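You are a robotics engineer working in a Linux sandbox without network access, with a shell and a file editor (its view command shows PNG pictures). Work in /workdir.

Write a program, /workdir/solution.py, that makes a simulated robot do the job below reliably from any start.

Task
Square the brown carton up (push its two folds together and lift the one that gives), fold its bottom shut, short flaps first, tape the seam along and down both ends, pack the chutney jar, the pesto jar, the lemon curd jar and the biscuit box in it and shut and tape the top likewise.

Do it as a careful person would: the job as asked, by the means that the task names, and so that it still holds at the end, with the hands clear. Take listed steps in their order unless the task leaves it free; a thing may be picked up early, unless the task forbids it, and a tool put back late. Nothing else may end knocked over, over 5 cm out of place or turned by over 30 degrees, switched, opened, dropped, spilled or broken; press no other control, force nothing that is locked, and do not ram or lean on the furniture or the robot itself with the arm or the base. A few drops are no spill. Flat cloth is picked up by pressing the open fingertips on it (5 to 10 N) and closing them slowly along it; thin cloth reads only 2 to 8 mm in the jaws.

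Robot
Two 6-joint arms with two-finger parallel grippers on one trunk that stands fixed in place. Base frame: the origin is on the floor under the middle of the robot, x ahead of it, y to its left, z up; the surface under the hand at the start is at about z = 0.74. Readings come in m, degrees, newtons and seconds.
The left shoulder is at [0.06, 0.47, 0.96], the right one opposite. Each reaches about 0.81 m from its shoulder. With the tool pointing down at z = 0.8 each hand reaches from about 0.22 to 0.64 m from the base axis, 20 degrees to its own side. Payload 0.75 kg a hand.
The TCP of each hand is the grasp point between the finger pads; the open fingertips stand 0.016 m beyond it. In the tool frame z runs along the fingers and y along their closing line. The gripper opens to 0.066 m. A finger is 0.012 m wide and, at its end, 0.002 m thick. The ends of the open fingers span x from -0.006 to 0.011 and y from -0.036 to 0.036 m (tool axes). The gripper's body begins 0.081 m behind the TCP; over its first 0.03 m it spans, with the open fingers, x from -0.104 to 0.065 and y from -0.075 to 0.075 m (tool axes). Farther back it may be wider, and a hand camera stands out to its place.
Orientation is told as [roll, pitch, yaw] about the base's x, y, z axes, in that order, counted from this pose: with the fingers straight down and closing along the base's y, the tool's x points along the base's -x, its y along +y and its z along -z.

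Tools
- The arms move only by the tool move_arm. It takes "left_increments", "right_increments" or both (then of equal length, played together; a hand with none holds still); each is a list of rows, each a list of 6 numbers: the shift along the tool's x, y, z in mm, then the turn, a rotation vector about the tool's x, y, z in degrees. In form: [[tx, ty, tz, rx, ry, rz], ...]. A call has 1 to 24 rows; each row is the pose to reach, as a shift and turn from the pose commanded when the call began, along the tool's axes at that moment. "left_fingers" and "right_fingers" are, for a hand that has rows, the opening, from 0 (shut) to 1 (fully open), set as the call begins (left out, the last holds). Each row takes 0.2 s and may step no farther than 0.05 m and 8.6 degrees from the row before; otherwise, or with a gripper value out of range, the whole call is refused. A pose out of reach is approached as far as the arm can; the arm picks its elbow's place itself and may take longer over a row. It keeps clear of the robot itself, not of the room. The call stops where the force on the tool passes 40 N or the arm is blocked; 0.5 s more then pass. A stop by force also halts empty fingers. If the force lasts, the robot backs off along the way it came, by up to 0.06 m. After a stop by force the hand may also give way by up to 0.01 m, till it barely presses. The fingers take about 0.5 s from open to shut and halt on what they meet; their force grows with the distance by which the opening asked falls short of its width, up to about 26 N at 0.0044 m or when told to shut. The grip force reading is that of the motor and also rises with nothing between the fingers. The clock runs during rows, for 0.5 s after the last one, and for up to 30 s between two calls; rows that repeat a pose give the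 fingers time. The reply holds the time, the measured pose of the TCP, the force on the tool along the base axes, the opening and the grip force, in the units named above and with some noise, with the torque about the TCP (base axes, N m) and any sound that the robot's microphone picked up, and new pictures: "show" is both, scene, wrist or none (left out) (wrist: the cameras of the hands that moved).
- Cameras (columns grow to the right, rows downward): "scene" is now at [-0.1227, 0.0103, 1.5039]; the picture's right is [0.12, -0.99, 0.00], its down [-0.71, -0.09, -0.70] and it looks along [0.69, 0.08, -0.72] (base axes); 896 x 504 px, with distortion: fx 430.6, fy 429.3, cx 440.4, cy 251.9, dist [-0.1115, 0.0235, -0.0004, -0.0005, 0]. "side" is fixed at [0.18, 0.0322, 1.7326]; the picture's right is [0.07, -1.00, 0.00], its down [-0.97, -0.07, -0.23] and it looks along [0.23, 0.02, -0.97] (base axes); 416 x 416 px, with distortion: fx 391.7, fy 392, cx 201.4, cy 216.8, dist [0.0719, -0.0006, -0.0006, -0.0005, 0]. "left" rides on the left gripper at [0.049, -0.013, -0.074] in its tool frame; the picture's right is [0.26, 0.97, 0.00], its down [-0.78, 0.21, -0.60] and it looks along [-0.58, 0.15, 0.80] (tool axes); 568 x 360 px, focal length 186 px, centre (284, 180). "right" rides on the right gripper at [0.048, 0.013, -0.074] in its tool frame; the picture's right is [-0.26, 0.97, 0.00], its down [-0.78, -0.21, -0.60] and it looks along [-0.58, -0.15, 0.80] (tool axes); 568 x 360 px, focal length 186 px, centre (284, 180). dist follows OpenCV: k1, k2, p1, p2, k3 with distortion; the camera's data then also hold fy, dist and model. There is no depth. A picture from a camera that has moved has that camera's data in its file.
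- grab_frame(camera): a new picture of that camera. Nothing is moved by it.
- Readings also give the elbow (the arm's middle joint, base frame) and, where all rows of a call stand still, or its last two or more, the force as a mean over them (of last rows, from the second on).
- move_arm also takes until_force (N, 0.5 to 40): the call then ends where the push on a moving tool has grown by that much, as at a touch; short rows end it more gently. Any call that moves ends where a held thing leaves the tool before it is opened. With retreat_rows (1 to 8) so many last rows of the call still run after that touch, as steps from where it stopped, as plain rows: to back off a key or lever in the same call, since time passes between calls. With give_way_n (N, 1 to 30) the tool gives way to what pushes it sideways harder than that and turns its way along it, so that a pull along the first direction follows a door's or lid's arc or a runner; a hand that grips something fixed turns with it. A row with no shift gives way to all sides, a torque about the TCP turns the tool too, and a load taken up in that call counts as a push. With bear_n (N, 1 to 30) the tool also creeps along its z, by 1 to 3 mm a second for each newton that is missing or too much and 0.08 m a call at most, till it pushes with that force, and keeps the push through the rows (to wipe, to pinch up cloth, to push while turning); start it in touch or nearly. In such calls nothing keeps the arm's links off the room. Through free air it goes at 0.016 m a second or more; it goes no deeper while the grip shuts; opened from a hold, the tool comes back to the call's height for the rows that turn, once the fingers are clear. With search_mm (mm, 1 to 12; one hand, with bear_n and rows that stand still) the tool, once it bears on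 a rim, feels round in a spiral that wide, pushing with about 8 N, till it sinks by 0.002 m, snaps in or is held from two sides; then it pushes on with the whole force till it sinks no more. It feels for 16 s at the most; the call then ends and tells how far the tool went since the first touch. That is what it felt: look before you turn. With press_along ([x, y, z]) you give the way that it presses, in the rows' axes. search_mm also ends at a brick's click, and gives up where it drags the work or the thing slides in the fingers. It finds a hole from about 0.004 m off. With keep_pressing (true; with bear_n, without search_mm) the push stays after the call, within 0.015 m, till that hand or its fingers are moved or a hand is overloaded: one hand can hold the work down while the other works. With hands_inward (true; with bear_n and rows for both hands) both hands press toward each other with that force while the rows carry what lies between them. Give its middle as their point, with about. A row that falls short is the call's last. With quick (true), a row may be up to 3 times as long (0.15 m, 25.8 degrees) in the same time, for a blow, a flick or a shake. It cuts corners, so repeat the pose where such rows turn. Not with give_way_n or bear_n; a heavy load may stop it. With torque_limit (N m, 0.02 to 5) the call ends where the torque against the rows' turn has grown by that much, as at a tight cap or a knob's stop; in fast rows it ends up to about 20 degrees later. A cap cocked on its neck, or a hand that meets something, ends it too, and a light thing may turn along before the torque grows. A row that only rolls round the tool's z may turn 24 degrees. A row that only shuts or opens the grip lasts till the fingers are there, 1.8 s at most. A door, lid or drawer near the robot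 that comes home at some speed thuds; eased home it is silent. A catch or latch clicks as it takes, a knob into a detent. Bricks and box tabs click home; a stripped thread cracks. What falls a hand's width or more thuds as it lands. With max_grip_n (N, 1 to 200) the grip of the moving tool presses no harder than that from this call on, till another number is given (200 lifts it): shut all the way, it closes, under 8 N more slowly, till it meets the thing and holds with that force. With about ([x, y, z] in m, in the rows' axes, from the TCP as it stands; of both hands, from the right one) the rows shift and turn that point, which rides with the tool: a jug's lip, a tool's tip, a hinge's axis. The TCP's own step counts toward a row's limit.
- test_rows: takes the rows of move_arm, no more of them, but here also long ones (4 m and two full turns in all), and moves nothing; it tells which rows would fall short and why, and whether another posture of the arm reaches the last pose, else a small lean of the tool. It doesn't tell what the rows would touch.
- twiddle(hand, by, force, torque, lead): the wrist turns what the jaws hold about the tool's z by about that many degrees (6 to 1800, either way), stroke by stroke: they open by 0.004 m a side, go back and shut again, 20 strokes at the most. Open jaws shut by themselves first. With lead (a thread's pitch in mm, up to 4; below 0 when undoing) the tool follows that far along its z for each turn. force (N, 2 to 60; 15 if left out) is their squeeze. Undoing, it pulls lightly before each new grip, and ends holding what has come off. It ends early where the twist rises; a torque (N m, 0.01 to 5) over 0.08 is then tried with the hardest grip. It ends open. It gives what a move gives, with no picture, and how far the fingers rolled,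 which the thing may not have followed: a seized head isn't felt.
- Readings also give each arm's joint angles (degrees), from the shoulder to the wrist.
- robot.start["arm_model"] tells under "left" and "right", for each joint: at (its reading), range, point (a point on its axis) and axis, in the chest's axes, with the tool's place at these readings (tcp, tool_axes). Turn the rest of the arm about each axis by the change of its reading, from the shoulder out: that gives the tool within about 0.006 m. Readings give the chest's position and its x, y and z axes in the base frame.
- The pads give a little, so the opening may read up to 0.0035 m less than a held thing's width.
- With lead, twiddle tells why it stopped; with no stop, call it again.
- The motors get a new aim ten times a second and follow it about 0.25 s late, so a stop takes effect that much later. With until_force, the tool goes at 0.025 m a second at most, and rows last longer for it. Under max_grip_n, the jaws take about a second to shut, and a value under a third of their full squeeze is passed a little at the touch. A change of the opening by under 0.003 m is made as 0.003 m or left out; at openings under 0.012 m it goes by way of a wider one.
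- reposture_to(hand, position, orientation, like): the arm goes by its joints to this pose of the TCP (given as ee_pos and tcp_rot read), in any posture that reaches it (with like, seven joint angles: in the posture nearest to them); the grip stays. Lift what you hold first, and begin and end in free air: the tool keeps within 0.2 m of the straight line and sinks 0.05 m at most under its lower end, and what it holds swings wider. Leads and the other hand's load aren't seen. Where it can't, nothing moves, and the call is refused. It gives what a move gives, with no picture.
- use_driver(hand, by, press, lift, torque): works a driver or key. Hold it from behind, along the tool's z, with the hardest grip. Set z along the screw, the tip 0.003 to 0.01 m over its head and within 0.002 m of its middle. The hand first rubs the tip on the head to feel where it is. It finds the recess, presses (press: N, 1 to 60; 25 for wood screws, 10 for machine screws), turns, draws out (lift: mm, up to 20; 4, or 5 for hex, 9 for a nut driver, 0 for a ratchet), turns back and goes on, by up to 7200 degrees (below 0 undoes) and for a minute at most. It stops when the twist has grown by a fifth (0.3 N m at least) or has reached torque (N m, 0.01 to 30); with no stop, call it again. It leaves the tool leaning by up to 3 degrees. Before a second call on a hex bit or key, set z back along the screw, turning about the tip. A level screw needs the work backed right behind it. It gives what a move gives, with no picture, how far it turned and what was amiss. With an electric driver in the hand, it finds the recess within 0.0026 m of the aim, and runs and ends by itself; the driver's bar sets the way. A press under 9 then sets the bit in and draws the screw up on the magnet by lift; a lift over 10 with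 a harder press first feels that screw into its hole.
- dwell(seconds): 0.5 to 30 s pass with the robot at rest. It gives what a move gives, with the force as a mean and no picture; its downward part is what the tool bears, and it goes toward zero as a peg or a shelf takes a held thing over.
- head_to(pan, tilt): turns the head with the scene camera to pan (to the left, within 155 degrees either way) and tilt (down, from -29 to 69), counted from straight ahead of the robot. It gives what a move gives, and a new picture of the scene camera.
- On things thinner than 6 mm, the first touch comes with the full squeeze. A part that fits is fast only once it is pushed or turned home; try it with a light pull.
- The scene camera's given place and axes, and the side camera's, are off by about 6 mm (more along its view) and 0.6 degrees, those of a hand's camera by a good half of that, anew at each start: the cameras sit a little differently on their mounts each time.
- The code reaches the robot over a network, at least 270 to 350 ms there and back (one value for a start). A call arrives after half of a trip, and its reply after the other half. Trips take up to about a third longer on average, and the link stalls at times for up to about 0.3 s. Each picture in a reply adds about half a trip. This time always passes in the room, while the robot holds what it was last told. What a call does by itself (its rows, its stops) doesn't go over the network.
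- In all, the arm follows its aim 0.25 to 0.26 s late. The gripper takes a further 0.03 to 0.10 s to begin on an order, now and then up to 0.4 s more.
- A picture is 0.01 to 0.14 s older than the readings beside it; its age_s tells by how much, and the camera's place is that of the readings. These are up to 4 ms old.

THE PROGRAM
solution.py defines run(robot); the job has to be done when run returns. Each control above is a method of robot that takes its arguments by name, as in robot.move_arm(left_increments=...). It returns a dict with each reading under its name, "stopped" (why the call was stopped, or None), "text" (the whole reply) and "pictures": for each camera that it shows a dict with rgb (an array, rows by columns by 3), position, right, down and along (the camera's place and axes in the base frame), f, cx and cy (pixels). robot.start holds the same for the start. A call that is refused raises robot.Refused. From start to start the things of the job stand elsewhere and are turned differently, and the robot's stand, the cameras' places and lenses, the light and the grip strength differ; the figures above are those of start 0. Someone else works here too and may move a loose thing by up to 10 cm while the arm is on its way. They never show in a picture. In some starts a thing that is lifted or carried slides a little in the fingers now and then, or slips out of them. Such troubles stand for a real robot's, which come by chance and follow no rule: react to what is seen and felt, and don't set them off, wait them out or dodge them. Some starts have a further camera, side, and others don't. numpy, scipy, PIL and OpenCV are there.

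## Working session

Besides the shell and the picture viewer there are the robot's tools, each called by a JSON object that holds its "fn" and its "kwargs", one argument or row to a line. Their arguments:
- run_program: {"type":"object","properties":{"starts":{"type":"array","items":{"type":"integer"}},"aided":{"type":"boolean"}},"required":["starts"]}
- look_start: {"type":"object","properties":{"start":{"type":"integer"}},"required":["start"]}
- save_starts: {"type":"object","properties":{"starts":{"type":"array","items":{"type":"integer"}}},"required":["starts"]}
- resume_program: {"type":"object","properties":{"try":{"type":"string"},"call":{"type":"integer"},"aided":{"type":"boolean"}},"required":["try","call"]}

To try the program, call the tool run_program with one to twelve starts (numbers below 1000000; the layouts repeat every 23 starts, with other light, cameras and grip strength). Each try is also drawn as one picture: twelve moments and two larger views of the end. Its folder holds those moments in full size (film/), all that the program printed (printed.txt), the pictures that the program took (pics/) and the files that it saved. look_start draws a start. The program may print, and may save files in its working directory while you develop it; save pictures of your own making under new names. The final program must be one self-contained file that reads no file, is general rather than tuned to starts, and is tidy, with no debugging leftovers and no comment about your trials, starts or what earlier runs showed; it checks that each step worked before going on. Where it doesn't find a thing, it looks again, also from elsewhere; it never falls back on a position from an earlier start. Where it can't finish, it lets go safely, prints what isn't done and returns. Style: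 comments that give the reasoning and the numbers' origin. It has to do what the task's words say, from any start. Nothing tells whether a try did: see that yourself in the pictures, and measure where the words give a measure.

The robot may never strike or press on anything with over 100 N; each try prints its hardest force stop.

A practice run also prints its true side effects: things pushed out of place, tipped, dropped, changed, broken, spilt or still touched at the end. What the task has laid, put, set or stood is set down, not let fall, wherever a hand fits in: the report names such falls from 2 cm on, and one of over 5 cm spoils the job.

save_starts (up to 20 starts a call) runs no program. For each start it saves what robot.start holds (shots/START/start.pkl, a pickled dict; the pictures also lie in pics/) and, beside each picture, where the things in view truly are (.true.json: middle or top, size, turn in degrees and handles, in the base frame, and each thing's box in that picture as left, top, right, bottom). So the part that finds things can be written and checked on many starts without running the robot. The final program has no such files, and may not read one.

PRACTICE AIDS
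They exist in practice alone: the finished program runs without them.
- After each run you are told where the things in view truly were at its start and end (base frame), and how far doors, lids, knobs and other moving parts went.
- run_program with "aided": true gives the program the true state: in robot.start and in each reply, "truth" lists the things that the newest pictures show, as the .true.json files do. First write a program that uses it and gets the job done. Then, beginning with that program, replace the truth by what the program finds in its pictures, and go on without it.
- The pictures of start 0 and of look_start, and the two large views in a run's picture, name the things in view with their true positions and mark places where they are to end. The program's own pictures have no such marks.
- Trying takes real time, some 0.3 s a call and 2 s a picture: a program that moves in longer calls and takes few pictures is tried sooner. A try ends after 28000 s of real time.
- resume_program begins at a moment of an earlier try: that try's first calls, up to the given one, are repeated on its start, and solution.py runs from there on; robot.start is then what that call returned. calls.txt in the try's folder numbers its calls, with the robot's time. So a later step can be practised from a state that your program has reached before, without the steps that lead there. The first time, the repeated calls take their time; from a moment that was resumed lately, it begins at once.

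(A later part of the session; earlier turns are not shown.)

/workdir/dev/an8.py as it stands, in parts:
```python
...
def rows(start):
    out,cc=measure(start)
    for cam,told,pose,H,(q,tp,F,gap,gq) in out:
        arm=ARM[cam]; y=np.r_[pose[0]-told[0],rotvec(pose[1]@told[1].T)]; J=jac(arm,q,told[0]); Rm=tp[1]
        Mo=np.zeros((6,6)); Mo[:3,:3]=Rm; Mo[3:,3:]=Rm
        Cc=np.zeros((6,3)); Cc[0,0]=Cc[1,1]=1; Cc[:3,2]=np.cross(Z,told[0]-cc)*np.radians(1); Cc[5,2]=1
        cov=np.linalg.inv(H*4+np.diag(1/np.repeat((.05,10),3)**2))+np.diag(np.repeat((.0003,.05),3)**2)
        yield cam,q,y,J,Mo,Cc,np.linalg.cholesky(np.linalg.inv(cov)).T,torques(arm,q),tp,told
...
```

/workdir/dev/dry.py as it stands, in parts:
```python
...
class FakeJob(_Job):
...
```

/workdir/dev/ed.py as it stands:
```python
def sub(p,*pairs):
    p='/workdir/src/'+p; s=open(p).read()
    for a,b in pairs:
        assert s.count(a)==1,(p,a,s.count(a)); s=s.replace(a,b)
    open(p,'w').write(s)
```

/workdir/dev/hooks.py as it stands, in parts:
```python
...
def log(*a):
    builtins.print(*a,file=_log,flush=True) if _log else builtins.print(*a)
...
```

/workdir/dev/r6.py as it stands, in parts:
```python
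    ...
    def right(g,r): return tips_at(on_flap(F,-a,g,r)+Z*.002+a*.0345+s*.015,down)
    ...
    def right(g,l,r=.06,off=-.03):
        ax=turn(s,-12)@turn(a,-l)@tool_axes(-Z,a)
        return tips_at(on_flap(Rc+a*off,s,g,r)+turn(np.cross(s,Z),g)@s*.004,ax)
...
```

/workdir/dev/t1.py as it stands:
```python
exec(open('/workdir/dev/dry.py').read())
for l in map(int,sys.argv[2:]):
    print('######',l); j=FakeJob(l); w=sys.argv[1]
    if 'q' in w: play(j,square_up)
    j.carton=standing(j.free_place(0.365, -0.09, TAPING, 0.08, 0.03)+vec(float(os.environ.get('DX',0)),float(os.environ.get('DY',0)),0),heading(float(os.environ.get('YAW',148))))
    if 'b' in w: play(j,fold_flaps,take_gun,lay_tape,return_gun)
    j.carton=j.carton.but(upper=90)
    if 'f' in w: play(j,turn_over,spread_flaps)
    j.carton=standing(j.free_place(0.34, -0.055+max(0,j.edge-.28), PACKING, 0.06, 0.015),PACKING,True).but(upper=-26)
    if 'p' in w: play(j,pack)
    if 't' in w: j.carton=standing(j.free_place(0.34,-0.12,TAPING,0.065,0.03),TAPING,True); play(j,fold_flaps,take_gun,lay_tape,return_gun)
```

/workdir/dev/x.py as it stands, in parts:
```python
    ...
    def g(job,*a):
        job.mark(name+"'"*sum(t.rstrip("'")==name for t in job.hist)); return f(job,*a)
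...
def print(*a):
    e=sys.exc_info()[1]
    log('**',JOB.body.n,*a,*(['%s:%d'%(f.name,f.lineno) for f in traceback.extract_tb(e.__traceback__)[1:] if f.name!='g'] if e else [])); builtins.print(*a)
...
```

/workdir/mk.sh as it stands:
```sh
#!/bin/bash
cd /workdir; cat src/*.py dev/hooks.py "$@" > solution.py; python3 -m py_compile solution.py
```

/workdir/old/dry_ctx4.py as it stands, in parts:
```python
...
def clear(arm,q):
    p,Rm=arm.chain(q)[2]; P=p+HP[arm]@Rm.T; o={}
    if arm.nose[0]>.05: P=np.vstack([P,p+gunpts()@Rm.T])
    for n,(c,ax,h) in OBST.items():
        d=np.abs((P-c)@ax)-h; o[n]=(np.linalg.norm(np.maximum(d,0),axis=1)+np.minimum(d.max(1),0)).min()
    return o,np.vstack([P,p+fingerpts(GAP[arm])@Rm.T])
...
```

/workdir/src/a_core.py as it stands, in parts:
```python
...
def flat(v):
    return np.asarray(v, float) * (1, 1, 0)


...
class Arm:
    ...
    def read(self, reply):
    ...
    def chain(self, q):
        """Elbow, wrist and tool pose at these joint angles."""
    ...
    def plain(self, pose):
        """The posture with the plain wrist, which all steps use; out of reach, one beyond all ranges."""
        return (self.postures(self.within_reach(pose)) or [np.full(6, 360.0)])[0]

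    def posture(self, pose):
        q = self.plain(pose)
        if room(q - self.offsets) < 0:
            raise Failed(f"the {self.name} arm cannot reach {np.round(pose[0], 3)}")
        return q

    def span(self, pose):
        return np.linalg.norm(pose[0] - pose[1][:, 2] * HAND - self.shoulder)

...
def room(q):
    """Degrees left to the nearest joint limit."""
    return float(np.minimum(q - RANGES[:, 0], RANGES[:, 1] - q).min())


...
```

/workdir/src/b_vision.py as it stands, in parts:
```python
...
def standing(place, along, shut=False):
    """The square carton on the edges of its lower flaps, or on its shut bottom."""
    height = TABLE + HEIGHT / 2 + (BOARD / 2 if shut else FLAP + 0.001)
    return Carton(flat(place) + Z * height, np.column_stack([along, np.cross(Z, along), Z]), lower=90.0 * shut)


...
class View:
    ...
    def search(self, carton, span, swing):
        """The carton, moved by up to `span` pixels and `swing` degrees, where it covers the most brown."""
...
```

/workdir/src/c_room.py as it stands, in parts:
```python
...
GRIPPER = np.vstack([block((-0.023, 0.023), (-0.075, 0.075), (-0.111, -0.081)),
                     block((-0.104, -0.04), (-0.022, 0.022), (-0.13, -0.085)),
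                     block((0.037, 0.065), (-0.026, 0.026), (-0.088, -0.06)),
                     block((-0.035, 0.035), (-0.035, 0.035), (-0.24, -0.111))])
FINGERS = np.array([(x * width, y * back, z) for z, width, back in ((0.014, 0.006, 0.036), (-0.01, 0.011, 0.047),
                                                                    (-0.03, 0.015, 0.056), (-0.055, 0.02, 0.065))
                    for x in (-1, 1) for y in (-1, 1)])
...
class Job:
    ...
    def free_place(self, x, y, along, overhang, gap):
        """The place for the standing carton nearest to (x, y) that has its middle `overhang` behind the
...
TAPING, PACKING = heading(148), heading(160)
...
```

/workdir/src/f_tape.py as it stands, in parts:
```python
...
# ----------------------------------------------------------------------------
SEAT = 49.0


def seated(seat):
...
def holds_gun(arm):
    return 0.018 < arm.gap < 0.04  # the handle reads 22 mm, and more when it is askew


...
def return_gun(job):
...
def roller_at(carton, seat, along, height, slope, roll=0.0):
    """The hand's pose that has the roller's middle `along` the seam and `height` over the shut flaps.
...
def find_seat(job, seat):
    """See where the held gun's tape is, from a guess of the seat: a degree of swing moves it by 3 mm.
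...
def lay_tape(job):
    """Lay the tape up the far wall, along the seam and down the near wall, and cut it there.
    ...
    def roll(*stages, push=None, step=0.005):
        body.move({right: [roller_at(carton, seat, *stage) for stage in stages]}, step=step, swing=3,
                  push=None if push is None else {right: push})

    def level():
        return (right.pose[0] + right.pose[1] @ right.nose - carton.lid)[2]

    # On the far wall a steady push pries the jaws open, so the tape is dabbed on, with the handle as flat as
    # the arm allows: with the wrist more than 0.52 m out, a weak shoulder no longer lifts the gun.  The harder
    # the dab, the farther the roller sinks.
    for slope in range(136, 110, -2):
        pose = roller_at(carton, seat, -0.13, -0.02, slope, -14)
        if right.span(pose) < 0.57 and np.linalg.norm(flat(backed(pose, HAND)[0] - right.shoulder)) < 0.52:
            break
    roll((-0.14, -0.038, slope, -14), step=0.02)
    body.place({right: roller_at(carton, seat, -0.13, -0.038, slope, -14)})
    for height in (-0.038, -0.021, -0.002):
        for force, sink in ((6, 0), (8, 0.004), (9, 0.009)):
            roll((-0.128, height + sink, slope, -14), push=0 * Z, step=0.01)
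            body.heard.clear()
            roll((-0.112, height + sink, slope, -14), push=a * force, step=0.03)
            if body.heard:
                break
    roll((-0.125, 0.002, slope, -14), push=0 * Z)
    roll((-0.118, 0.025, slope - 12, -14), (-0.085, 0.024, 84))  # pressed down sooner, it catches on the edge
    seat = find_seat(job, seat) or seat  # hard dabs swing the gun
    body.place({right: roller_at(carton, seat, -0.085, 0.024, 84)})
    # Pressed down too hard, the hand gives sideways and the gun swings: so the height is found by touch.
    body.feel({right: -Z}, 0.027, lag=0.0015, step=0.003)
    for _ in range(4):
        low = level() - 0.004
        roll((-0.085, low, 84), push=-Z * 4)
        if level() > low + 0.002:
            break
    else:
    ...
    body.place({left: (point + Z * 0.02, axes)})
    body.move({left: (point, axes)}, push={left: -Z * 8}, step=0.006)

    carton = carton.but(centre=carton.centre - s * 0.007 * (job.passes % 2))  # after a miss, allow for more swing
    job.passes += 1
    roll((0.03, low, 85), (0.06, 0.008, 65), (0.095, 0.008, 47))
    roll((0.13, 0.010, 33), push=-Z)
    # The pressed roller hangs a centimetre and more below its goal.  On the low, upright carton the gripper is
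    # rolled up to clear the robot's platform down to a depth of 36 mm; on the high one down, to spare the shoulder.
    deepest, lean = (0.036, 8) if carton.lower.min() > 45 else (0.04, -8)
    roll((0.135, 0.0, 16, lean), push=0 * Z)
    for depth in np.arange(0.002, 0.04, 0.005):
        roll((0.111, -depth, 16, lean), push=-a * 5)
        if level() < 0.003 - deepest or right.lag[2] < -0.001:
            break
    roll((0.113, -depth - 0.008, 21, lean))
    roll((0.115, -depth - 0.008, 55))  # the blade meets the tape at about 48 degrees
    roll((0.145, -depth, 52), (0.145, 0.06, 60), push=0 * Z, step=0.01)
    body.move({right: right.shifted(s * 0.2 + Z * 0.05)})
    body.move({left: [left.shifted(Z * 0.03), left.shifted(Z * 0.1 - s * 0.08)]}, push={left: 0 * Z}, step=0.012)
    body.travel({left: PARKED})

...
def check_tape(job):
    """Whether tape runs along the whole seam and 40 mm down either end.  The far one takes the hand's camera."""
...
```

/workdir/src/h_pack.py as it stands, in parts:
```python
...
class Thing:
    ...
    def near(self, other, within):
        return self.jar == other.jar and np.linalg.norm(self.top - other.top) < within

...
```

```bash
cd /workdir && grep "== lay_tape\|\*\*" runs/127_start138/log.txt | cut -c1-120; a=$(grep "== lay_tape" runs/127_start138/log.txt | tail -1 | awk '{print $4}'); ./TT 127_start138 $a $((a+125)) | sed -E 's/ C [0-9]+ -?[0-9]+ [0-9]+//' | grep -v " 3[0-9] F(-1" | cut -c1-120 | head -60; for r in runs/12[347]_*; do echo -n "$(basename $r): "; grep -E "lay_tape.* g2[0-9]" $r/trace.txt | head -2 | tail -1 | grep -o " g2[0-9.]*" | tail -1 | tr '\n' ' '; grep -E "lay_tape.*r\(.* g2[0-9]" $r/trace.txt | grep -o " g2[0-9.]*" | sort | tail -1; done
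```

```text
** 173 While squaring the carton up: the left hand does not get hold of the tube's flap. square_up:1411 bend_square:1342
== lay_tape call 334 t 558
** 395 While shutting and taping the bottom: the tape does not take. seal:1908 lay_tape:1845
== lay_tape' call 470 t 763
** 589 While shutting and taping the bottom: the tape does not cover the seam and both ends. seal:1910
== lay_tape'' call 623 t 1004
== lay_tape''' call 1029 t 1700
** 1142 ALL DONE
1031 44 F(5 -1 -2) g21.9 lz 2  r(491 -334 1057) la 
1032 45 F(0 -1 -1) g21.9 lz 2  r(390 -309 860) lag 
1034 20 F(-11 -0 -3) g21.9 lz 2 T(-145 5 -41) R(-140 0 -41) G(-140 -2 -38) p131 
1036 21 F(14 -0 -6) g21.9 lz 5 T(-133 6 -41) R(-130 0 -43) G(-130 -2 -38) p131 
1038 21 F(14 -1 -7) g21.9 lz 1 T(-135 5 -39) R(-130 0 -40) G(-130 -2 -38) p130 
1040 24 F(13 -0 -7) g21.9 lz 1 T(-132 6 -40) R(-128 0 -40) G(-128 -2 -38) p131 
1042 26 F(14 -2 -6) g22.2 lz 1 T(-116 2 -46) R(-105 0 -39) G(-112 -2 -38) p128 
1044 24 F(-9 -1 -2) g22.0 lz 0 T(-140 7 -42) R(-131 2 -35) G(-128 -2 -34) p128 
1046 26 F(15 -1 -7) g23.0 lz 4 T(-116 4 -51) R(-99 2 -36) G(-112 -2 -34) p126 r
1048 24 F(-10 1 -4) g22.2 lz 0 T(-141 8 -31) R(-132 1 -23) G(-128 -2 -21) p127 
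1050 26 F(16 -1 -7) g22.4 lz 3 T(-115 5 -35) R(-104 -1 -23) G(-112 -2 -21) p127 snapr
1052 24 F(-10 0 -4) g22.2 lz 1 T(-139 5 -13) R(-129 -1 -3) G(-128 -2 -2) p127 
1054 26 F(16 -1 -6) g22.4 lz 4 T(-116 6 -18) R(-104 -0 -6) G(-112 -2 -2) p127 
1056 24 F(-10 1 -4) g22.2 lz -1 T(-142 7 -9) R(-132 -1 1) G(-128 -2 2) p127 
1058 26 F(15 -2 -7) g23.0 lz 3 T(-115 5 -16) R(-100 1 0) G(-112 -2 2) p126 r
1060 29 F(-10 0 -4) g22.2 lz 0 T(-136 10 -11) R(-127 0 1) G(-125 -2 2) p127 
1062 30 F(11 2 -3) g21.9 lz 32 T(-109 10 8) R(-104 0 12) G(-85 -1 24) p106 
1064 30 F(2 2 -8) g21.9 lz 3 T(-87 7 20) R(-83 0 21) G(-85 -1 24) p84 
1067 32 F(8 5 -3) g21.9 lz 4 T(-85 -0 17) R(-82 2 20) G(-85 -1 24) p84 
1069 32 F(8 5 -2) g21.9 lz 1 T(-86 -3 21) R(-84 -1 23) G(-85 -1 24) p84 
1071 34 F(5 4 -1) g21.9 lz -1 T(-89 -5 19) R(-86 -3 22) G(-85 -1 21) p84 
1073 34 F(2 1 -4) g21.9 lz -2 T(-89 -4 18) R(-85 -2 20) G(-85 -1 18) p84 
1075 37 F(-0 0 2) g21.9 lz 0 T(-87 -2 13) R(-84 2 16) G(-85 -1 16) p84 
1077 37 F(1 0 8) g21.9 lz -4 T(-87 -1 13) R(-86 -4 15) G(-85 -1 11) p85 
1079 43 F(1 0 4) g21.9 lz -2 T(-3 1 14) R(-7 -1 14) G(-5 -0 11) p102 r
1093 57 F(-0 -1 8) g21.9 lz -41 T(38 -0 12) R(37 -3 14) G(96 1 8) p80 rrr
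1095 57 F(1 -7 2) g22.2 lz -17 T(59 0 12) R(70 1 9) G(96 1 8) p53 r
1097 57 F(2 -8 0) g22.2 lz 2 T(82 -0 12) R(93 2 7) G(96 1 8) p43 r
1099 58 F(3 -9 -5) g21.9 lz 5 T(138 -5 -6) R(135 4 1) G(131 1 10) p37 r
1101 62 F(3 -11 -2) g21.9 lz 3 T(139 -4 -15) R(138 3 -7) G(136 1 -0) p19 
1103 64 F(-8 14 -9) g22.6 lz 5 T(117 -2 -26) R(112 4 -9) G(112 1 -2) p22 r
1105 64 F(-4 1 -1) g22.6 lz 2 T(117 -2 -30) R(111 3 -11) G(112 1 -7) p22 
1107 64 F(-4 -2 -1) g22.6 lz 4 T(118 -4 -37) R(111 3 -17) G(112 1 -12) p22 
1109 64 F(-3 3 -1) g22.6 lz 3 T(117 -3 -41) R(111 3 -21) G(112 1 -17) p22 
1111 64 F(-5 2 -1) g22.6 lz 3 T(117 -3 -46) R(111 3 -27) G(112 1 -22) p22 r
1113 64 F(-3 -1 -1) g22.8 lz 4 T(118 -2 -53) R(110 3 -32) G(112 1 -27) p23 
1115 67 F(-6 13 -9) g22.8 lz 6 T(118 -3 -60) R(109 4 -40) G(114 1 -35) p27 
1117 68 F(-4 11 -7) g23.0 lz 9 T(123 -4 -52) R(106 5 -40) G(116 1 -35) p60 snap
1119 68 F(-2 11 -6) g23.0 lz 6 T(124 -3 -51) R(106 5 -40) G(116 1 -35) p61 
1121 69 F(-1 2 -9) g23.0 lz 4 T(165 -6 47) R(148 3 55) G(146 1 60) p67 
1123 70 F(-3 6 -1) g23.0 lz 3 T(164 195 97) R(147 203 106) G(143 201 110) p67 
1129 44 F(-4 -4 -7) g23.0 lz 30  r(495 -416 1028) la 
1130 44 F(-6 0 -7) g22.8 lz 2  r(636 -583 1091) la 
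1131 45 F(-8 -1 -4) g22.8 lz -1  r(677 -586 854) lag 
1132 52 F(2 0 2) g21.9 lz 1  r(500 -507 752) lag 
1133 53 F(-0 -1 -3) g21.9 lz 1  r(500 -507 751) lag 
1134 53 F(1 -1 -2) g65.5 lz 0  r(500 -506 752) lag 
1135 55 F(1 -0 -4) g65.5 lz -2  r(503 -506 904) lag 
1136 56 F(1 1 -3) g65.5 lz 25  r(346 -289 1040) la 
1137 56 F(2 2 -2) g65.5 lz -1  r(298 -268 1066) la 
1140 92 F(-7 -4 1) g65.5 lz 1  r(481 -268 891) lag 
1142 94 F(4 4 2) g65.5 lz -1  r(298 -269 1067) la 
123_start10:  g21.8  g23.0
123_start22:  g21.8  g22.1
123_start47:  g21.8  g21.8
123_start48:  g21.7  g22.9
123_start5:  g21.8  g22.8
123_start52:  g21.6  g21.9
123_start57:  g21.7  g22.3
123_start62:  g21.6  g22.4
124_start115:  g21.8  g22.1
124_start118:  g21.8  g22.1
124_start122:  g21.6  g27.4
124_start123:  g21.8  g22.1
124_start124:  g21.8  g21.8
124_start127:  g21.6  g22.1
124_start128:  g21.8  g22.4
124_start129:  g21.7  g22.1
124_start130:  g21.8  g22.7
124_start132:  g21.7  g22.7
124_start133:  g21.6  g22.5
124_start134:  g21.7  g22.4
127_start119:  g21.7  g22.8
127_start122:  g21.6  g22.3
127_start124:  g21.8  g21.8
127_start135:  g21.8  g23.0
127_start136:  g21.8  g22.1
127_start138:  g21.9  g23.8
127_start154:  g21.6  g21.9
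127_start156:  g21.7  g22.6
127_start157:  g21.8  g23.7
127_start31:  g21.8  g22.8
127_start57:  g21.7  g22.3
127_start78:  g21.7  g22.8
```

```bash
cd /workdir && ./TT 131_start138 700 728 | sed -E 's/ C [0-9]+ -?[0-9]+ [0-9]+//'; echo; ./TT 131_start138 510 556 | sed -E 's/ C [0-9]+ -?[0-9]+ [0-9]+//' | grep -v " 30 F"; grep -n "grab_frame" runs/131_start138/calls.txt | awk -F: '$1>459 && $1<466 || $1>617 && $1<624 || $1>777' | tr '\n' ';'
```

```text
701 35 F(-12 1 -7) g22.0 lz 3 T(-135 18 -17) R(-127 3 -1) G(-125 -0 2) p120 
703 36 F(11 3 -1) g21.9 lz 21 T(-112 16 3) R(-104 1 14) G(-85 -0 24) p98 
705 36 F(1 1 -8) g21.9 lz 2 T(-89 18 14) R(-82 1 22) G(-85 -0 24) p84 
708 38 F(8 7 2) g21.9 lz 2 T(-88 -3 13) R(-82 2 22) G(-85 -0 24) p85 
710 38 F(-2 -1 -8) g21.9 lz 1 T(-89 -6 15) R(-83 1 23) G(-85 -0 24) p84 
712 40 F(9 5 4) g21.9 lz -1 T(-90 -6 12) R(-85 -2 22) G(-85 -0 21) p84 
714 40 F(8 4 4) g21.9 lz -4 T(-90 -5 12) R(-85 -2 22) G(-85 -0 18) p84 r
716 43 F(6 3 8) g21.9 lz -4 T(-89 -7 13) R(-86 -2 22) G(-85 -0 18) p85 
718 49 F(0 0 4) g22.0 lz -1 T(-4 -5 13) R(-8 -0 19) G(-5 -0 18) p103 r

513 32 F(16 -2 -5) g22.0 lz 0 T(-115 1 -46) R(-105 0 -37) G(-112 0 -38) p123 
517 32 F(16 -2 -4) g22.6 lz 4 T(-117 3 -51) R(-100 2 -36) G(-112 0 -34) p120 r
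521 32 F(17 -1 -3) g22.2 lz 6 T(-115 5 -39) R(-102 2 -26) G(-112 0 -21) p121 
525 32 F(17 -2 -4) g23.0 lz 4 T(-115 6 -37) R(-97 1 -19) G(-112 0 -17) p120 
529 32 F(17 -2 -3) g23.4 lz 4 T(-116 8 -35) R(-96 2 -14) G(-112 0 -12) p119 r
533 32 F(17 -2 -2) g22.4 lz 4 T(-114 12 -21) R(-103 2 -6) G(-112 0 -2) p121 
537 32 F(18 -2 -3) g23.0 lz 3 T(-115 11 -22) R(-98 0 1) G(-112 0 2) p119 
541 32 F(16 -1 -3) g23.4 lz 6 T(-115 16 -22) R(-96 0 4) G(-112 0 7) p118 
543 35 F(-12 -1 -6) g21.9 lz 3 T(-133 23 -18) R(-125 4 -1) G(-125 0 2) p122 
545 36 F(12 2 -1) g21.9 lz 24 T(-115 24 -0) R(-106 2 13) G(-85 0 24) p99 
547 36 F(3 2 -4) g21.9 lz 2 T(-88 21 14) R(-81 2 22) G(-85 0 24) p84 
550 38 F(7 5 2) g21.9 lz 1 T(-88 -4 13) R(-84 1 23) G(-85 0 24) p85 
552 38 F(6 4 -2) g21.9 lz 1 T(-88 -5 13) R(-85 2 23) G(-85 0 24) p85 
554 40 F(7 4 1) g21.9 lz -2 T(-88 -5 13) R(-85 1 23) G(-85 0 21) p85 
556 43 F(8 4 6) g21.9 lz -4 T(-89 -6 13) R(-85 1 23) G(-85 0 19) p85 snapr
460:460 716.5 s grab_frame;461:461 717.1 s grab_frame;463:463 721.6 s grab_frame;618:618 967.1 s grab_frame;619:619 967.6 s grab_frame;621:621 972.2 s grab_frame;778:778 1219.6 s grab_frame;779:779 1220.2 s grab_frame;781:781 1225.0 s grab_frame;783:783 1229.6 s grab_frame;
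```

```bash
cd /workdir && cat dev/pic.py | head -20; COLS=2 python3 dev/pic.py 131_start138:463,461,781,779
```

```text
"""pic.py RUN:call[:cam] ... -> v/m.png ; env CROP, SC, COLS. Picture of that call (log numbering)."""
import sys,glob,os,re,json
from PIL import Image,ImageDraw
crop=tuple(map(int,os.environ.get('CROP','280,130,620,400').split(','))); sc=float(os.environ.get('SC',1.5)); cols=int(os.environ.get('COLS',3))
ims=[]
for a in sys.argv[1:]:
    run,ns=a.split(':'); d='/workdir/runs/'+run
    calls=[l for l in open(d+'/calls.txt') if re.match(r'\s*\d+',l)]
    ns_=[int(l.split()[0]) for l in calls if 'grab_frame' in l or 'head_to' in l]
    fs=[f for f in sorted(glob.glob(d+'/pics/*.png'),key=lambda f:int(os.path.basename(f).split('_')[0])) if not os.path.basename(f).startswith('000')]
    pics=list(zip(ns_[::-1],fs[::-1]))
    for n in map(int,ns.split(',')):
        t,f=min(pics,key=lambda p:abs(p[0]-n-.4))
        im=Image.open(f).convert('RGB'); k=sc
        if 'scene' in f: im=im.crop(crop)
        else: k=sc*(crop[2]-crop[0])/im.width
        im=im.resize((int(im.width*k),int(im.height*k)),Image.LANCZOS); ImageDraw.Draw(im).text((3,3),'%s #%d %s'%(run,n,os.path.basename(f)[:-4]),fill=(0,0,255)); ims.append(im)
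w=max(i.width for i in ims);h=max(i.height for i in ims)
W=Image.new('RGB',(w*min(cols,len(ims)),h*((len(ims)+cols-1)//cols)))
for k,i in enumerate(ims): W.paste(i,(k%cols*w,k//cols*h))
(1020, 810)
```

View /workdir/v/m.png

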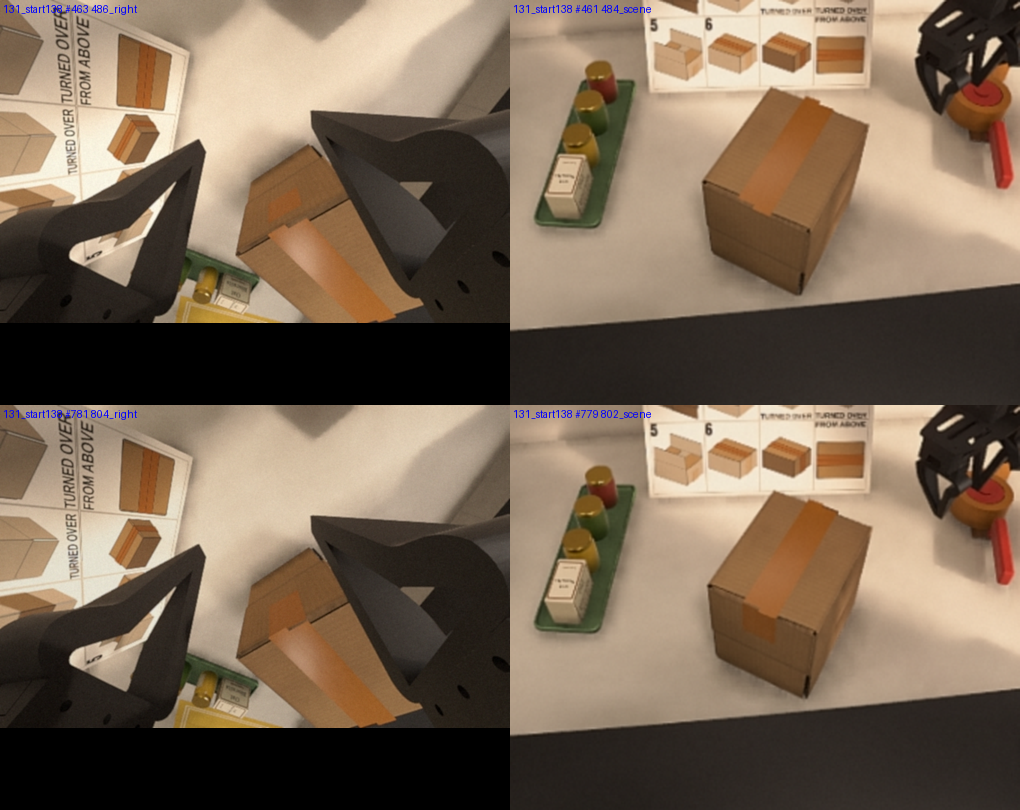

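```bash
cd /workdir && cat > /tmp/nw.py <<'E'
exec(open('/workdir/dev/dry.py').read())
def mom(arm,pose):
    e,w,p=arm.chain(arm.posture(pose)); h=lambda v:np.linalg.norm(flat(v-arm.shoulder)); return h(w),h(p[0])
for l in (0,3,7,10,16):
    j=FakeJob(l); R=j.body.right
    for name,c,depth,opts in (('bottom',standing(j.free_place(0.365,-0.09,TAPING,0.08,0.03),TAPING),.05,((16,-8),(10,-8),(8,-8),(8,-4),(8,0),(5,0),(8,4))),('top',standing(j.free_place(0.34,-0.12,TAPING,0.065,0.03),TAPING,True),.036,((16,8),(12,12)))):
        o='%d %s (%.3f %.3f)'%(l,name,*c.centre[:2])
        for phi,lean in opts:
            pose=roller_at(c,50,0.111,-depth,phi,lean); pts=pose[0]+np.vstack([GRIPPER,FINGERS])@pose[1].T
            q=R.plain(pose)
            o+=' | %d,%d: pl %.0f w %.3f sp %.3f rm %.0f q5 %.0f'%(phi,lean,1000*np.maximum(pts[:,0]-.2,pts[:,2]-.82).min(),mom(R,pose)[0],R.span(pose),room(q),q[4])
        print(o)
E
python3 /tmp/nw.py 2>&1 | tail -10
```

```text
0 bottom (0.365 -0.090) | 16,-8: pl 68 w 0.521 sp 0.521 rm 24 q5 92 | 10,-8: pl 41 w 0.533 sp 0.533 rm 18 q5 95 | 8,-8: pl 33 w 0.536 sp 0.537 rm 16 q5 96 | 8,-4: pl 37 w 0.539 sp 0.540 rm 16 q5 95 | 8,0: pl 41 w 0.543 sp 0.543 rm 16 q5 94 | 5,0: pl 28 w 0.546 sp 0.547 rm 14 q5 95 | 8,4: pl 45 w 0.547 sp 0.547 rm 16 q5 93
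0 top (0.340 -0.120) | 16,8: pl 25 w 0.523 sp 0.523 rm 20 q5 88 | 12,12: pl 10 w 0.533 sp 0.533 rm 17 q5 90
3 bottom (0.365 -0.090) | 16,-8: pl 68 w 0.521 sp 0.521 rm 24 q5 92 | 10,-8: pl 41 w 0.533 sp 0.533 rm 18 q5 95 | 8,-8: pl 33 w 0.536 sp 0.537 rm 16 q5 96 | 8,-4: pl 37 w 0.539 sp 0.540 rm 16 q5 95 | 8,0: pl 41 w 0.543 sp 0.543 rm 16 q5 94 | 5,0: pl 28 w 0.546 sp 0.547 rm 14 q5 95 | 8,4: pl 45 w 0.547 sp 0.547 rm 16 q5 93
3 top (0.340 -0.120) | 16,8: pl 25 w 0.523 sp 0.523 rm 20 q5 88 | 12,12: pl 10 w 0.533 sp 0.533 rm 17 q5 90
7 bottom (0.376 -0.090) | 16,-8: pl 68 w 0.518 sp 0.518 rm 24 q5 91 | 10,-8: pl 41 w 0.530 sp 0.530 rm 18 q5 94 | 8,-8: pl 33 w 0.533 sp 0.534 rm 16 q5 95 | 8,-4: pl 37 w 0.536 sp 0.537 rm 17 q5 94 | 8,0: pl 41 w 0.540 sp 0.540 rm 17 q5 92 | 5,0: pl 28 w 0.543 sp 0.544 rm 14 q5 94 | 8,4: pl 45 w 0.544 sp 0.544 rm 17 q5 92
7 top (0.361 -0.120) | 16,8: pl 25 w 0.517 sp 0.517 rm 21 q5 86 | 12,12: pl 10 w 0.527 sp 0.528 rm 18 q5 88
10 bottom (0.366 -0.115) | 16,-8: pl 68 w 0.496 sp 0.497 rm 28 q5 92 | 10,-8: pl 41 w 0.508 sp 0.509 rm 22 q5 95 | 8,-8: pl 33 w 0.512 sp 0.513 rm 20 q5 96 | 8,-4: pl 37 w 0.515 sp 0.515 rm 21 q5 95 | 8,0: pl 41 w 0.519 sp 0.519 rm 21 q5 93 | 5,0: pl 28 w 0.522 sp 0.522 rm 18 q5 95 | 8,4: pl 45 w 0.523 sp 0.523 rm 21 q5 92
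10 top (0.351 -0.120) | 16,8: pl 25 w 0.520 sp 0.520 rm 21 q5 87 | 12,12: pl 10 w 0.530 sp 0.530 rm 17 q5 89
16 bottom (0.377 -0.090) | 16,-8: pl 68 w 0.518 sp 0.518 rm 24 q5 90 | 10,-8: pl 41 w 0.529 sp 0.530 rm 18 q5 94 | 8,-8: pl 33 w 0.533 sp 0.534 rm 16 q5 95 | 8,-4: pl 37 w 0.536 sp 0.537 rm 17 q5 94 | 8,0: pl 41 w 0.540 sp 0.540 rm 17 q5 92 | 5,0: pl 28 w 0.543 sp 0.543 rm 14 q5 94 | 8,4: pl 45 w 0.544 sp 0.544 rm 17 q5 91
16 top (0.362 -0.120) | 16,8: pl 25 w 0.517 sp 0.517 rm 22 q5 86 | 12,12: pl 10 w 0.527 sp 0.527 rm 18 q5 87
```

```bash
cd /workdir && cat > /tmp/pry.py <<'P'
import sys,re,glob
for d in sorted(sum((glob.glob('/workdir/runs/%s*/'%p) for p in sys.argv[1:]),[])):
    L=open(d+'trace.txt').read().split('\n'); rows=[]; last=-99
    heard={int(m[1]):m[2] for m in re.finditer(r'\[(\d+)\] heard: ([^\n]*)',open(d+'log.txt').read())}
    for i,l in enumerate(L[:-1]):
        m=re.search(r'T \(\d+ -?\d+ (\d+)\).*roller\((.*?)\) read\((.*?)\) goal\((.*?)\) phi (\S+) \S+ (\S+)',L[i+1])
        if m and l[:1].isdigit() and ' r(' in l and 'lay_tape' in l:
            n=int(l.split()[0]); T,R,G=([int(x) for x in m[k].split()] for k in(2,3,4))
            if n-last>30: rows.append([])
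            r=l[l.index(' r('):]; g=float(re.search(r' g([\d.]+)',r)[1])
            last=n; rows[-1].append(dict(n=n,T=T,R=R,G=G,g=g,p=int(m[5]),pg=int(m[6]),h=heard.get(n,''),z=int(m[1])))
    for r in rows:
        dab=[x for x in r if -117<x['G'][0]<-107 and x['G'][2]<15]; near=[x for x in r if 105<x['G'][0]<117 and x['pg']<19]
        if not dab: continue
        o='%-4s%s far %s'%(d.split('start')[1][:-1],'B' if r[0]['z']>830 else 'T',' '.join('%.1f%s'%(x['g']-22,'r' if x['h'] else '') for x in dab))+' s%d z%d'%tuple(dab[-1]['T'][1:])
        if near: o+=' | near g%.1f p%d s%d z%d..%d %s'%(max(x['g'] for x in near)-22,max(x['p'] for x in near),near[-1]['T'][1],near[0]['T'][2],near[-1]['T'][2],''.join('r' if x['h'] else '-' for x in near))
        print(o)
P
python3 /tmp/pry.py 123 124 127 | cut -c1-120
```

```text
10  B far 0.1 0.7r 0.4 0.7r 0.4 0.7r s6 z-19 | near g0.7 p22 s2 z-32..-60 r-r----
10  T far 0.1 0.7r 0.4 0.7r 0.4r s5 z-19 | near g0.4 p22 s-7 z-31..-57 r--r-r
22  B far -0.2r -0.2r -0.2r s2 z-8 | near g-0.2 p19 s-1 z-18..-49 r-r---r-
22  T far -0.2r -0.2r -0.2r s2 z-10 | near g-0.2 p19 s1 z-16..-42 rr----
47  B far -0.2r -0.2r -0.2r s2 z-9
47  B far -0.2r -0.2r -0.2r s3 z-10 | near g-0.2 p19 s4 z-20..-48 rr---r-
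47  T far -0.2r -0.2r -0.2r s4 z-7
47  T far -0.2r -0.2r -0.2r s3 z-9 | near g-0.2 p18 s-1 z-19..-42 rr---r
48  B far 0.1r 0.3r 0.5r s0 z-13 | near g0.5 p21 s3 z-22..-51 r----r-
48  T far 0.1 0.6 0.9 0.8 0.9r 0.8 0.9r s0 z-17 | near g0.5 p22 s-6 z-22..-51 r---r-
5   B far -0.1r 0.0 0.6 0.6 0.2r s3 z-13 | near g0.4 p22 s0 z-21..-55 r----r--
5   T far -0.1r 0.1 0.6 0.4 0.4r s3 z-12 | near g0.3 p21 s3 z-22..-43 r-----
52  B far -0.1r -0.1r -0.1r s1 z-14 | near g-0.1 p21 s0 z-21..-50 r---r--
52  T far -0.1r -0.1r -0.1r s4 z-13 | near g-0.1 p21 s1 z-23..-44 r----r
57  B far -0.3r -0.3r -0.3r s2 z-12
57  B far -0.3r -0.3r -0.3r s1 z-13 | near g0.0 p21 s2 z-24..-52 r---r--
62  B far -0.2r 0.1r 0.1r s3 z-10 | near g0.1 p21 s-1 z-20..-52 r----r-
62  T far -0.2r -0.2r -0.2r s1 z-12
62  T far -0.2r -0.2r -0.2r s2 z-11
62  T far -0.2r -0.2r -0.2r s0 z-14 | near g0.1 p21 s-2 z-23..-47 r---r-
115 B far -0.2r -0.2r 0.0r s6 z-15 | near g-0.2 p20 s-6 z-23..-52 r---r--
115 T far -0.2r -0.2r -0.2r s4 z-9 | near g-0.2 p19 s8 z-18..-43 rr---r
118 B far -0.2r -0.2r -0.1r s2 z-10 | near g-0.2 p20 s3 z-18..-48 rr---r-
118 T far -0.2r -0.2r -0.2r s2 z-13 | near g-0.1 p21 s-13 z-25..-51 r---r-
122 B far -0.1r -0.1r -0.1r s8 z-9
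122 B far -0.4 -0.1 s7 z-27
123 B far -0.2r -0.2r -0.2r s2 z-10 | near g0.1 p20 s4 z-22..-52 r---r--
123 T far -0.2r -0.2r -0.2r s4 z-10 | near g0.1 p19 s12 z-20..-45 rr---r
124 B far -0.2r -0.2r -0.2r s1 z-10 | near g-0.2 p19 s4 z-16..-47 rr---r-
124 T far -0.2r -0.2r -0.2r s3 z-8 | near g-0.2 p19 s0 z-20..-44 rr---r
127 B far -0.1r -0.1r -0.1r s7 z-12 | near g-0.1 p19 s-3 z-19..-47 rr---r-
127 T far -0.1r -0.1r -0.1r s5 z-9 | near g-0.1 p18 s3 z-16..-40 rr---r
128 B far -0.2r -0.2r -0.2r s5 z-8 | near g-0.2 p19 s-9 z-18..-50 rr----r-
128 T far -0.2r -0.2 0.1 0.1r 0.1 0.4 0.4 s1 z-1 | near g-0.2 p19 s7 z-16..-39 r-r---
129 B far -0.2r 0.0r 0.0r s-1 z-13 | near g-0.2 p19 s5 z-17..-51 rr---r--
129 T far -0.2r -0.2r -0.2r s4 z-15 | near g0.0 p20 s-1 z-23..-47 r---r-
130 B far 0.0r 0.0r 0.0r s9 z-16 | near g0.4 p22 s2 z-25..-56 r--r---
130 T far 0.0 0.7r 0.2r 0.2r s6 z-18 | near g0.2 p22 s0 z-27..-53 r--r--
132 B far 0.0r 0.2 0.7 0.5 0.2r s0 z-13 | near g0.5 p21 s1 z-20..-56 r----r-
132 T far 0.0r 0.0r 0.2r s2 z-8 | near g0.2 p19 s4 z-20..-45 rr---r
133 B far -0.1r -0.1r -0.1r s3 z-13 | near g-0.1 p22 s1 z-23..-52 r---r--
133 T far -0.1r -0.1r -0.1r s6 z-16 | near g-0.1 p21 s3 z-21..-46 r-----
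134 B far -0.3r 0.0r 0.0r s2 z-9 | near g-0.3 p18 s-1 z-19..-49 rr---r-
134 T far 0.0r 0.0r 0.0r s3 z-13 | near g0.0 p18 s1 z-21..-45 rr---r
119 B far 0.0 0.8r 0.4 0.8r 0.4r s6 z-19 | near g0.4 p21 s4 z-28..-59 r--r---
119 T far 0.0r 0.0r 0.4r s4 z-10 | near g0.0 p18 s5 z-17..-44 rr---r-
122 B far -0.1 0.3 0.3 0.1 0.3 0.1 s-8 z-45
122 B far -0.1r s-7 z-38
122 B far -0.1r s-11 z-51
122 B far -0.1r -0.1r -0.1r s4 z-11 | near g-0.1 p19 s2 z-18..-52 r-r---r-
122 T far -0.1r -0.1r -0.1r s-1 z-10 | near g0.1 p20 s5 z-18..-46 rr---r
124 B far -0.2r -0.2r -0.2r s3 z-6 | near g-0.2 p19 s4 z-16..-47 r-r--r-
124 T far -0.2r -0.2r -0.2r s2 z-8 | near g-0.2 p19 s4 z-15..-40 r-r---
135 B far 0.0 0.6r 0.4r 0.4r s2 z-15 | near g0.4 p21 s0 z-24..-54 r-----r
135 T far 0.0r 0.4r 0.4 0.8r s2 z-17 | near g0.6 p22 s-9 z-26..-53 r--r-r
136 B far -0.2r -0.2r -0.2r s2 z-11 | near g-0.2 p19 s-4 z-19..-50 rr---r-
136 T far -0.2r -0.2 0.1 0.1r 0.1r s2 z-12 | near g-0.2 p19 s0 z-19..-45 rr---r
138 B far 0.2 1.2r 0.4 1.0 1.8r 0.4 1.4 1.8 s42 z-24
138 B far 0.0 0.6r 0.2 0.8r 0.4 1.2r s8 z-20 | near g1.2 p24 s-1 z-28..-65 --------
138 B far 0.0 0.6r 0.4 1.0r 0.4r s8 z-20 | near g1.4 p24 s-9 z-34..-67 --r-----
138 T far 0.2 1.0r 0.4r 0.4 1.0r s5 z-16 | near g0.8 p23 s-2 z-26..-53 r---r-
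154 B far -0.1r -0.1r -0.1r s0 z-15 | near g-0.1 p19 s-7 z-17..-45 rr---r-
156 B far 0.0r 0.1r 0.1r s4 z-11 | near g0.2 p21 s0 z-21..-51 r---r--
156 T far 0.0r 0.0r -0.2r s1 z-11 | near g0.0 p21 s0 z-20..-43 rr---r
157 B far 0.2r 0.6 0.9 1.7 0.9 0.9 1.3 s38 z-17 | near g1.7 p25 s10 z-41..-78 --------
31  B far 0.0r 0.1r 0.1r s3 z-16 | near g0.6 p22 s-1 z-26..-63 r--r----
31  T far 0.0r 0.1r 0.2r s3 z-11 | near g0.2 p20 s0 z-21..-48 r---r-
57  B far -0.3r 0.0r 0.0r s1 z-14 | near g0.0 p20 s-8 z-19..-52 rr---r--
57  T far -0.3r -0.3r -0.3r s1 z-15 | near g0.0 p20 s1 z-20..-45 rr---r
78  B far 0.1r 0.3r 0.3r s1 z-14 | near g0.6 p22 s8 z-31..-60 r--r---
78  T far 0.1r 0.3r 0.2r s3 z-13 | near g0.4 p21 s3 z-25..-54 r--r-r
```

```bash
cd /workdir && python3 - <<'E'
exec(open('/workdir/dev/ed.py').read())
sub('f_tape.py',('''SEAT = 49.0
''','''SEAT = 49.0
HANDLE = 0.022  # its thickness, as the jaws read it
'''),
('''    return 0.018 < arm.gap < 0.04  # the handle reads 22 mm, and more when it is askew
''','''    return HANDLE - 0.004 < arm.gap < 0.04  # askew, it reads more
'''),
('''    # the arm allows: with the wrist more than 0.52 m out, a weak shoulder no longer lifts the gun.  The harder
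    # the dab, the farther the roller sinks.
''','''    # the arm allows: with the wrist more than 0.52 m out, a weak shoulder no longer lifts the gun.  For each
    # millimetre that a dab pries them open, the roller sinks by 12 mm and the gun swings on by 0.9 degrees.
'''),
('''    for height in (-0.038, -0.021, -0.002):
        for force, sink in ((6, 0), (8, 0.004), (9, 0.009)):
            roll((-0.128, height + sink, slope, -14), push=0 * Z, step=0.01)
            body.heard.clear()
            roll((-0.112, height + sink, slope, -14), push=a * force, step=0.03)
            if body.heard:
''','''    pries = {6: 0, 8: 0.0003, 9: 0.0007}  # by the dab's force
    for height in (-0.038, -0.021, -0.002):
        for force, pry in pries.items():
            roll((-0.128, height + 12 * pry, slope, -14), push=0 * Z, step=0.01)
            body.heard.clear()
            roll((-0.112, height + 12 * pry, slope, -14), push=a * force, step=0.03)
            pries[force], seat = max(pry, right.gap - HANDLE), seat + 900 * max(0, right.gap - HANDLE)
            if body.heard:
'''),
('''    seat = find_seat(job, seat) or seat  # hard dabs swing the gun
''','''    seat = find_seat(job, seat) or seat
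'''),
('''    # rolled up to clear the robot's platform down to a depth of 36 mm; on the high one down, to spare the shoulder.
    deepest, lean = (0.036, 8) if carton.lower.min() > 45 else (0.04, -8)
    roll((0.135, 0.0, 16, lean), push=0 * Z)
    for depth in np.arange(0.002, 0.04, 0.005):
        roll((0.111, -depth, 16, lean), push=-a * 5)
''','''    # rolled up to clear the robot's platform down to a depth of 36 mm.  On the high one it is rolled down, to
    # spare the shoulder, and where the jaws have proved weak the handle is flatter, which shortens the push's lever.
    deepest, slope, lean = (0.036, 16, 8) if carton.lower.min() > 45 else (0.04, max(9, 18 - 7000 * pries[8]), -8)
    roll((0.135, 0.0, slope, lean), push=0 * Z)
    for depth in np.arange(0.002, 0.04, 0.005):
        roll((0.111, -depth, slope, lean), push=-a * 5)
'''))
E
cat > dev/u10.py <<'E'
WATCH=('lay_tape',)
LAST=3
_run=run
def rest(job):
    lay_tape(job); return_gun(job); log('CHECK',check_tape(job))
def run(robot): _run(robot,resume=('131_start138','lay_tape',2,[rest]))
E
./mk.sh dev/x.py dev/u10.py; python3 dev/t1.py b 7 2>&1 | tail -1
```

```text
== return_gun done t 307
```

{"fn": "resume_program", "kwargs": {
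  "try": "131_start138",
  "call": 338,
  "aided": true
}}

```text
start 138: the program ran to its end; ended at 936 s after 265 calls; force stops 0; side effects: none; picture: runs/132_start138/film.png
truly, at the start (base frame, m): brown carton middle [0.358, 0.006, 0.742], turned -72.0 degrees; chutney jar middle [0.684, 0.192, 0.778], turned 73.0 degrees; brown carton inside top [0.316, -0.008, 0.818], turned -72.0 degrees; pesto jar middle [0.605, 0.204, 0.778], turned 82.0 degrees; lemon curd jar middle [0.526, 0.217, 0.778], turned 91.0 degrees; biscuit box middle [0.447, 0.229, 0.774], turned 81.0 degrees; brown carton left bottom flap middle [0.27, 0.004, 0.748], turned to 0.0 degrees (shut 90.0, open 0.0); brown carton front bottom flap middle [0.274, -0.021, 0.742], turned to 0.0 degrees (shut 90.0, open 0.0); brown carton left wall middle [0.351, 0.03, 0.748], turned to 2.0 degrees (shut 90.0, open 0.0); brown carton back bottom flap middle [0.319, -0.164, 0.751], turned to 0.0 degrees (shut 90.0, open 0.0); pantry tray middle [0.558, 0.212, 0.746], turned 81.0 degrees; brown carton back wall middle [0.404, -0.137, 0.751], turned to 178.0 degrees (shut 90.0, open 0.0); brown carton left top flap middle [0.432, 0.055, 0.748], turned to 0.0 degrees (shut 90.0, open 0.0); brown carton front top flap middle [0.443, 0.033, 0.742], turned to 0.0 degrees (shut 90.0, open 0.0); yellow napkin middle [0.421, 0.549, 0.742], its own corners [[0.6, 0.373, 0.74], [0.601, 0.726, 0.74], [0.24, 0.723, 0.74], [0.24, 0.374, 0.74]], 100% lying open; brown carton back top flap middle [0.488, -0.11, 0.751], turned to 0.0 degrees (shut 90.0, open 0.0)
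truly, at the end (base frame, m): brown carton middle [0.395, -0.038, 0.866], turned 147.0 degrees; chutney jar middle [0.684, 0.192, 0.778], turned 73.0 degrees; pesto jar middle [0.605, 0.204, 0.778], turned 82.0 degrees; lemon curd jar middle [0.526, 0.217, 0.778], turned 91.0 degrees; biscuit box middle [0.447, 0.229, 0.774], turned 81.0 degrees; brown carton back bottom flap middle [0.327, -0.131, 0.917], turned to 90.2 degrees (shut 90.0, open 0.0); brown carton back wall middle [0.306, -0.163, 0.866], turned to 92.4 degrees (shut 90.0, open 0.0); brown carton left bottom flap middle [0.404, -0.134, 0.913], turned to 90.0 degrees (shut 90.0, open 0.0); brown carton right bottom flap middle [0.296, -0.067, 0.913], turned to 90.0 degrees (shut 90.0, open 0.0); brown carton front bottom flap middle [0.374, -0.07, 0.917], turned to 90.3 degrees (shut 90.0, open 0.0); brown carton left wall middle [0.436, -0.156, 0.866], turned to 87.6 degrees (shut 90.0, open 0.0); brown carton back top flap middle [0.306, -0.162, 0.778], turned to 0.9 degrees (shut 90.0, open 0.0); brown carton left top flap middle [0.436, -0.157, 0.782], turned to -1.1 degrees (shut 90.0, open 0.0); brown carton front top flap middle [0.394, -0.038, 0.778], turned to 1.2 degrees (shut 90.0, open 0.0); pantry tray middle [0.558, 0.212, 0.746], turned 81.0 degrees
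truly, parts that move: brown carton left bottom flap turns from 90 (shut) to 0 (open) degrees: 0 at the start, -1.6 to 96.5 on the way, 90 at the end; brown carton front bottom flap turns from 90 (shut) to 0 (open) degrees: 0 at the start, -56.2 to 90.3 on the way, 90.3 at the end; brown carton left wall turns from 90 (shut) to 0 (open) degrees: 2 at the start, 2 to 135 on the way, 87.6 at the end; brown carton back bottom flap turns from 90 (shut) to 0 (open) degrees: 0 at the start, -14.1 to 90.3 on the way, 90.2 at the end; brown carton back wall turns from 90 (shut) to 0 (open) degrees: 178 at the start, 45 to 178 on the way, 92.4 at the end; brown carton left top flap turns from 90 (shut) to 0 (open) degrees: 0 at the start, -1.2 to 0 on the way, -1.1 at the end; brown carton front top flap turns from 90 (shut) to 0 (open) degrees: 0 at the start, -1.6 to 4.1 on the way, 1.2 at the end; brown carton back top flap turns from 90 (shut) to 0 (open) degrees: 0 at the start, -0.9 to 4.5 on the way, 0.9 at the end
the tape does not take
ALL DONE
```

```bash
cd /workdir && python3 /tmp/pry.py 132; grep "\*\*\|== " runs/132_start138/log.txt | grep -v let_go; ./TT 132_start138 338 410 | sed -E 's/ C [0-9]+ -?[0-9]+ [0-9]+//' | grep -v " F(-1[0-9] "
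```

```text
138 B far 0.0 0.6 1.2r 0.2 1.0 1.2 0.2 0.8 1.2 s48 z-16
138 B far 0.0 0.8r 0.4r 0.4 1.0 0.8 s15 z-15 | near g1.0 p19 s3 z-32..-68 r-------
== lay_tape''' call 338 t 532
** 405 the tape does not take rest:2573 lay_tape:1954
== fold_flaps''' call 422 t 645
== fold_left_flap' call 422 t 645
== fold_right_flap' call 441 t 673
== take_gun''' call 466 t 711
== lay_tape'''' call 481 t 741
== check_tape''''' call 596 t 922
** 601 ALL DONE
== end call 601 t 932
340 07 F(10 -2 -3) g21.9 lz 59 T(-256 194 -72) R(-259 202 -70) G(-146 129 20) p87 
342 07 F(10 -2 -3) g21.9 lz 6 T(-147 124 16) R(-145 134 14) G(-146 129 20) p113 
347 28 F(15 1 -5) g21.9 lz 8 T(-134 5 -47) R(-130 -0 -46) G(-129 -2 -38) p125 
349 28 F(16 0 -4) g21.9 lz 2 T(-133 0 -41) R(-130 -1 -41) G(-129 -2 -38) p125 
351 32 F(15 -0 -4) g21.9 lz 0 T(-132 1 -40) R(-128 -2 -39) G(-127 -2 -38) p125 
353 34 F(16 -2 -4) g22.0 lz 2 T(-116 2 -47) R(-106 -1 -39) G(-111 -1 -38) p122 
357 34 F(16 -2 -3) g22.6 lz 2 T(-115 -0 -47) R(-100 -2 -34) G(-111 -1 -34) p121 
361 34 F(17 -1 -4) g23.2 lz 4 T(-116 3 -49) R(-97 1 -32) G(-112 0 -30) p119 r
365 34 F(16 -1 -5) g22.2 lz 1 T(-116 10 -37) R(-104 5 -23) G(-112 4 -22) p120 
369 34 F(17 -2 -2) g23.0 lz 4 T(-116 13 -36) R(-99 4 -17) G(-112 5 -15) p119 
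373 34 F(18 -0 -3) g23.2 lz 3 T(-116 18 -30) R(-98 8 -9) G(-112 8 -8) p119 
377 34 F(18 -2 -3) g22.2 lz 4 T(-117 28 -23) R(-105 12 -6) G(-112 12 -2) p120 
381 34 F(19 -2 -2) g22.8 lz 3 T(-116 31 -15) R(-100 14 6) G(-112 12 8) p119 
385 34 F(19 -1 -2) g23.2 lz 5 T(-115 48 -16) R(-95 17 7) G(-113 16 10) p118 
389 39 F(14 3 1) g21.9 lz 22 T(-112 45 5) R(-106 22 14) G(-85 20 26) p100 
391 39 F(-7 -4 -10) g21.9 lz -3 T(-86 36 22) R(-83 21 29) G(-85 20 26) p85 
394 41 F(-4 -4 -8) g21.9 lz -3 T(-86 36 22) R(-84 21 29) G(-85 20 26) p85 
396 41 F(1 1 -0) g21.9 lz 2 T(-87 33 17) R(-86 19 24) G(-85 20 26) p85 
398 43 F(6 4 6) g21.9 lz 1 T(-86 36 16) R(-85 19 22) G(-85 20 23) p85 
400 43 F(8 6 7) g21.9 lz -2 T(-85 34 16) R(-85 18 22) G(-85 20 20) p85 
402 46 F(5 4 6) g21.9 lz -2 T(-87 33 15) R(-86 17 22) G(-85 20 20) p84 
404 52 F(2 1 3) g21.9 lz 9 T(-10 66 16) R(-8 22 11) G(-5 19 20) p101 snap
406 46 F(6 3 1) g21.9 lz 3  r(266 -281 1014) la 
```

```bash
cd /workdir && python3 - <<'E'
exec(open('/workdir/dev/ed.py').read())
sub('f_tape.py',('seat + 900 * max','seat - 900 * max'),('the gun swings on by 0.9','the gun swings back by 0.9'))
E
./mk.sh dev/x.py dev/u10.py
```

```text
(no output)
```

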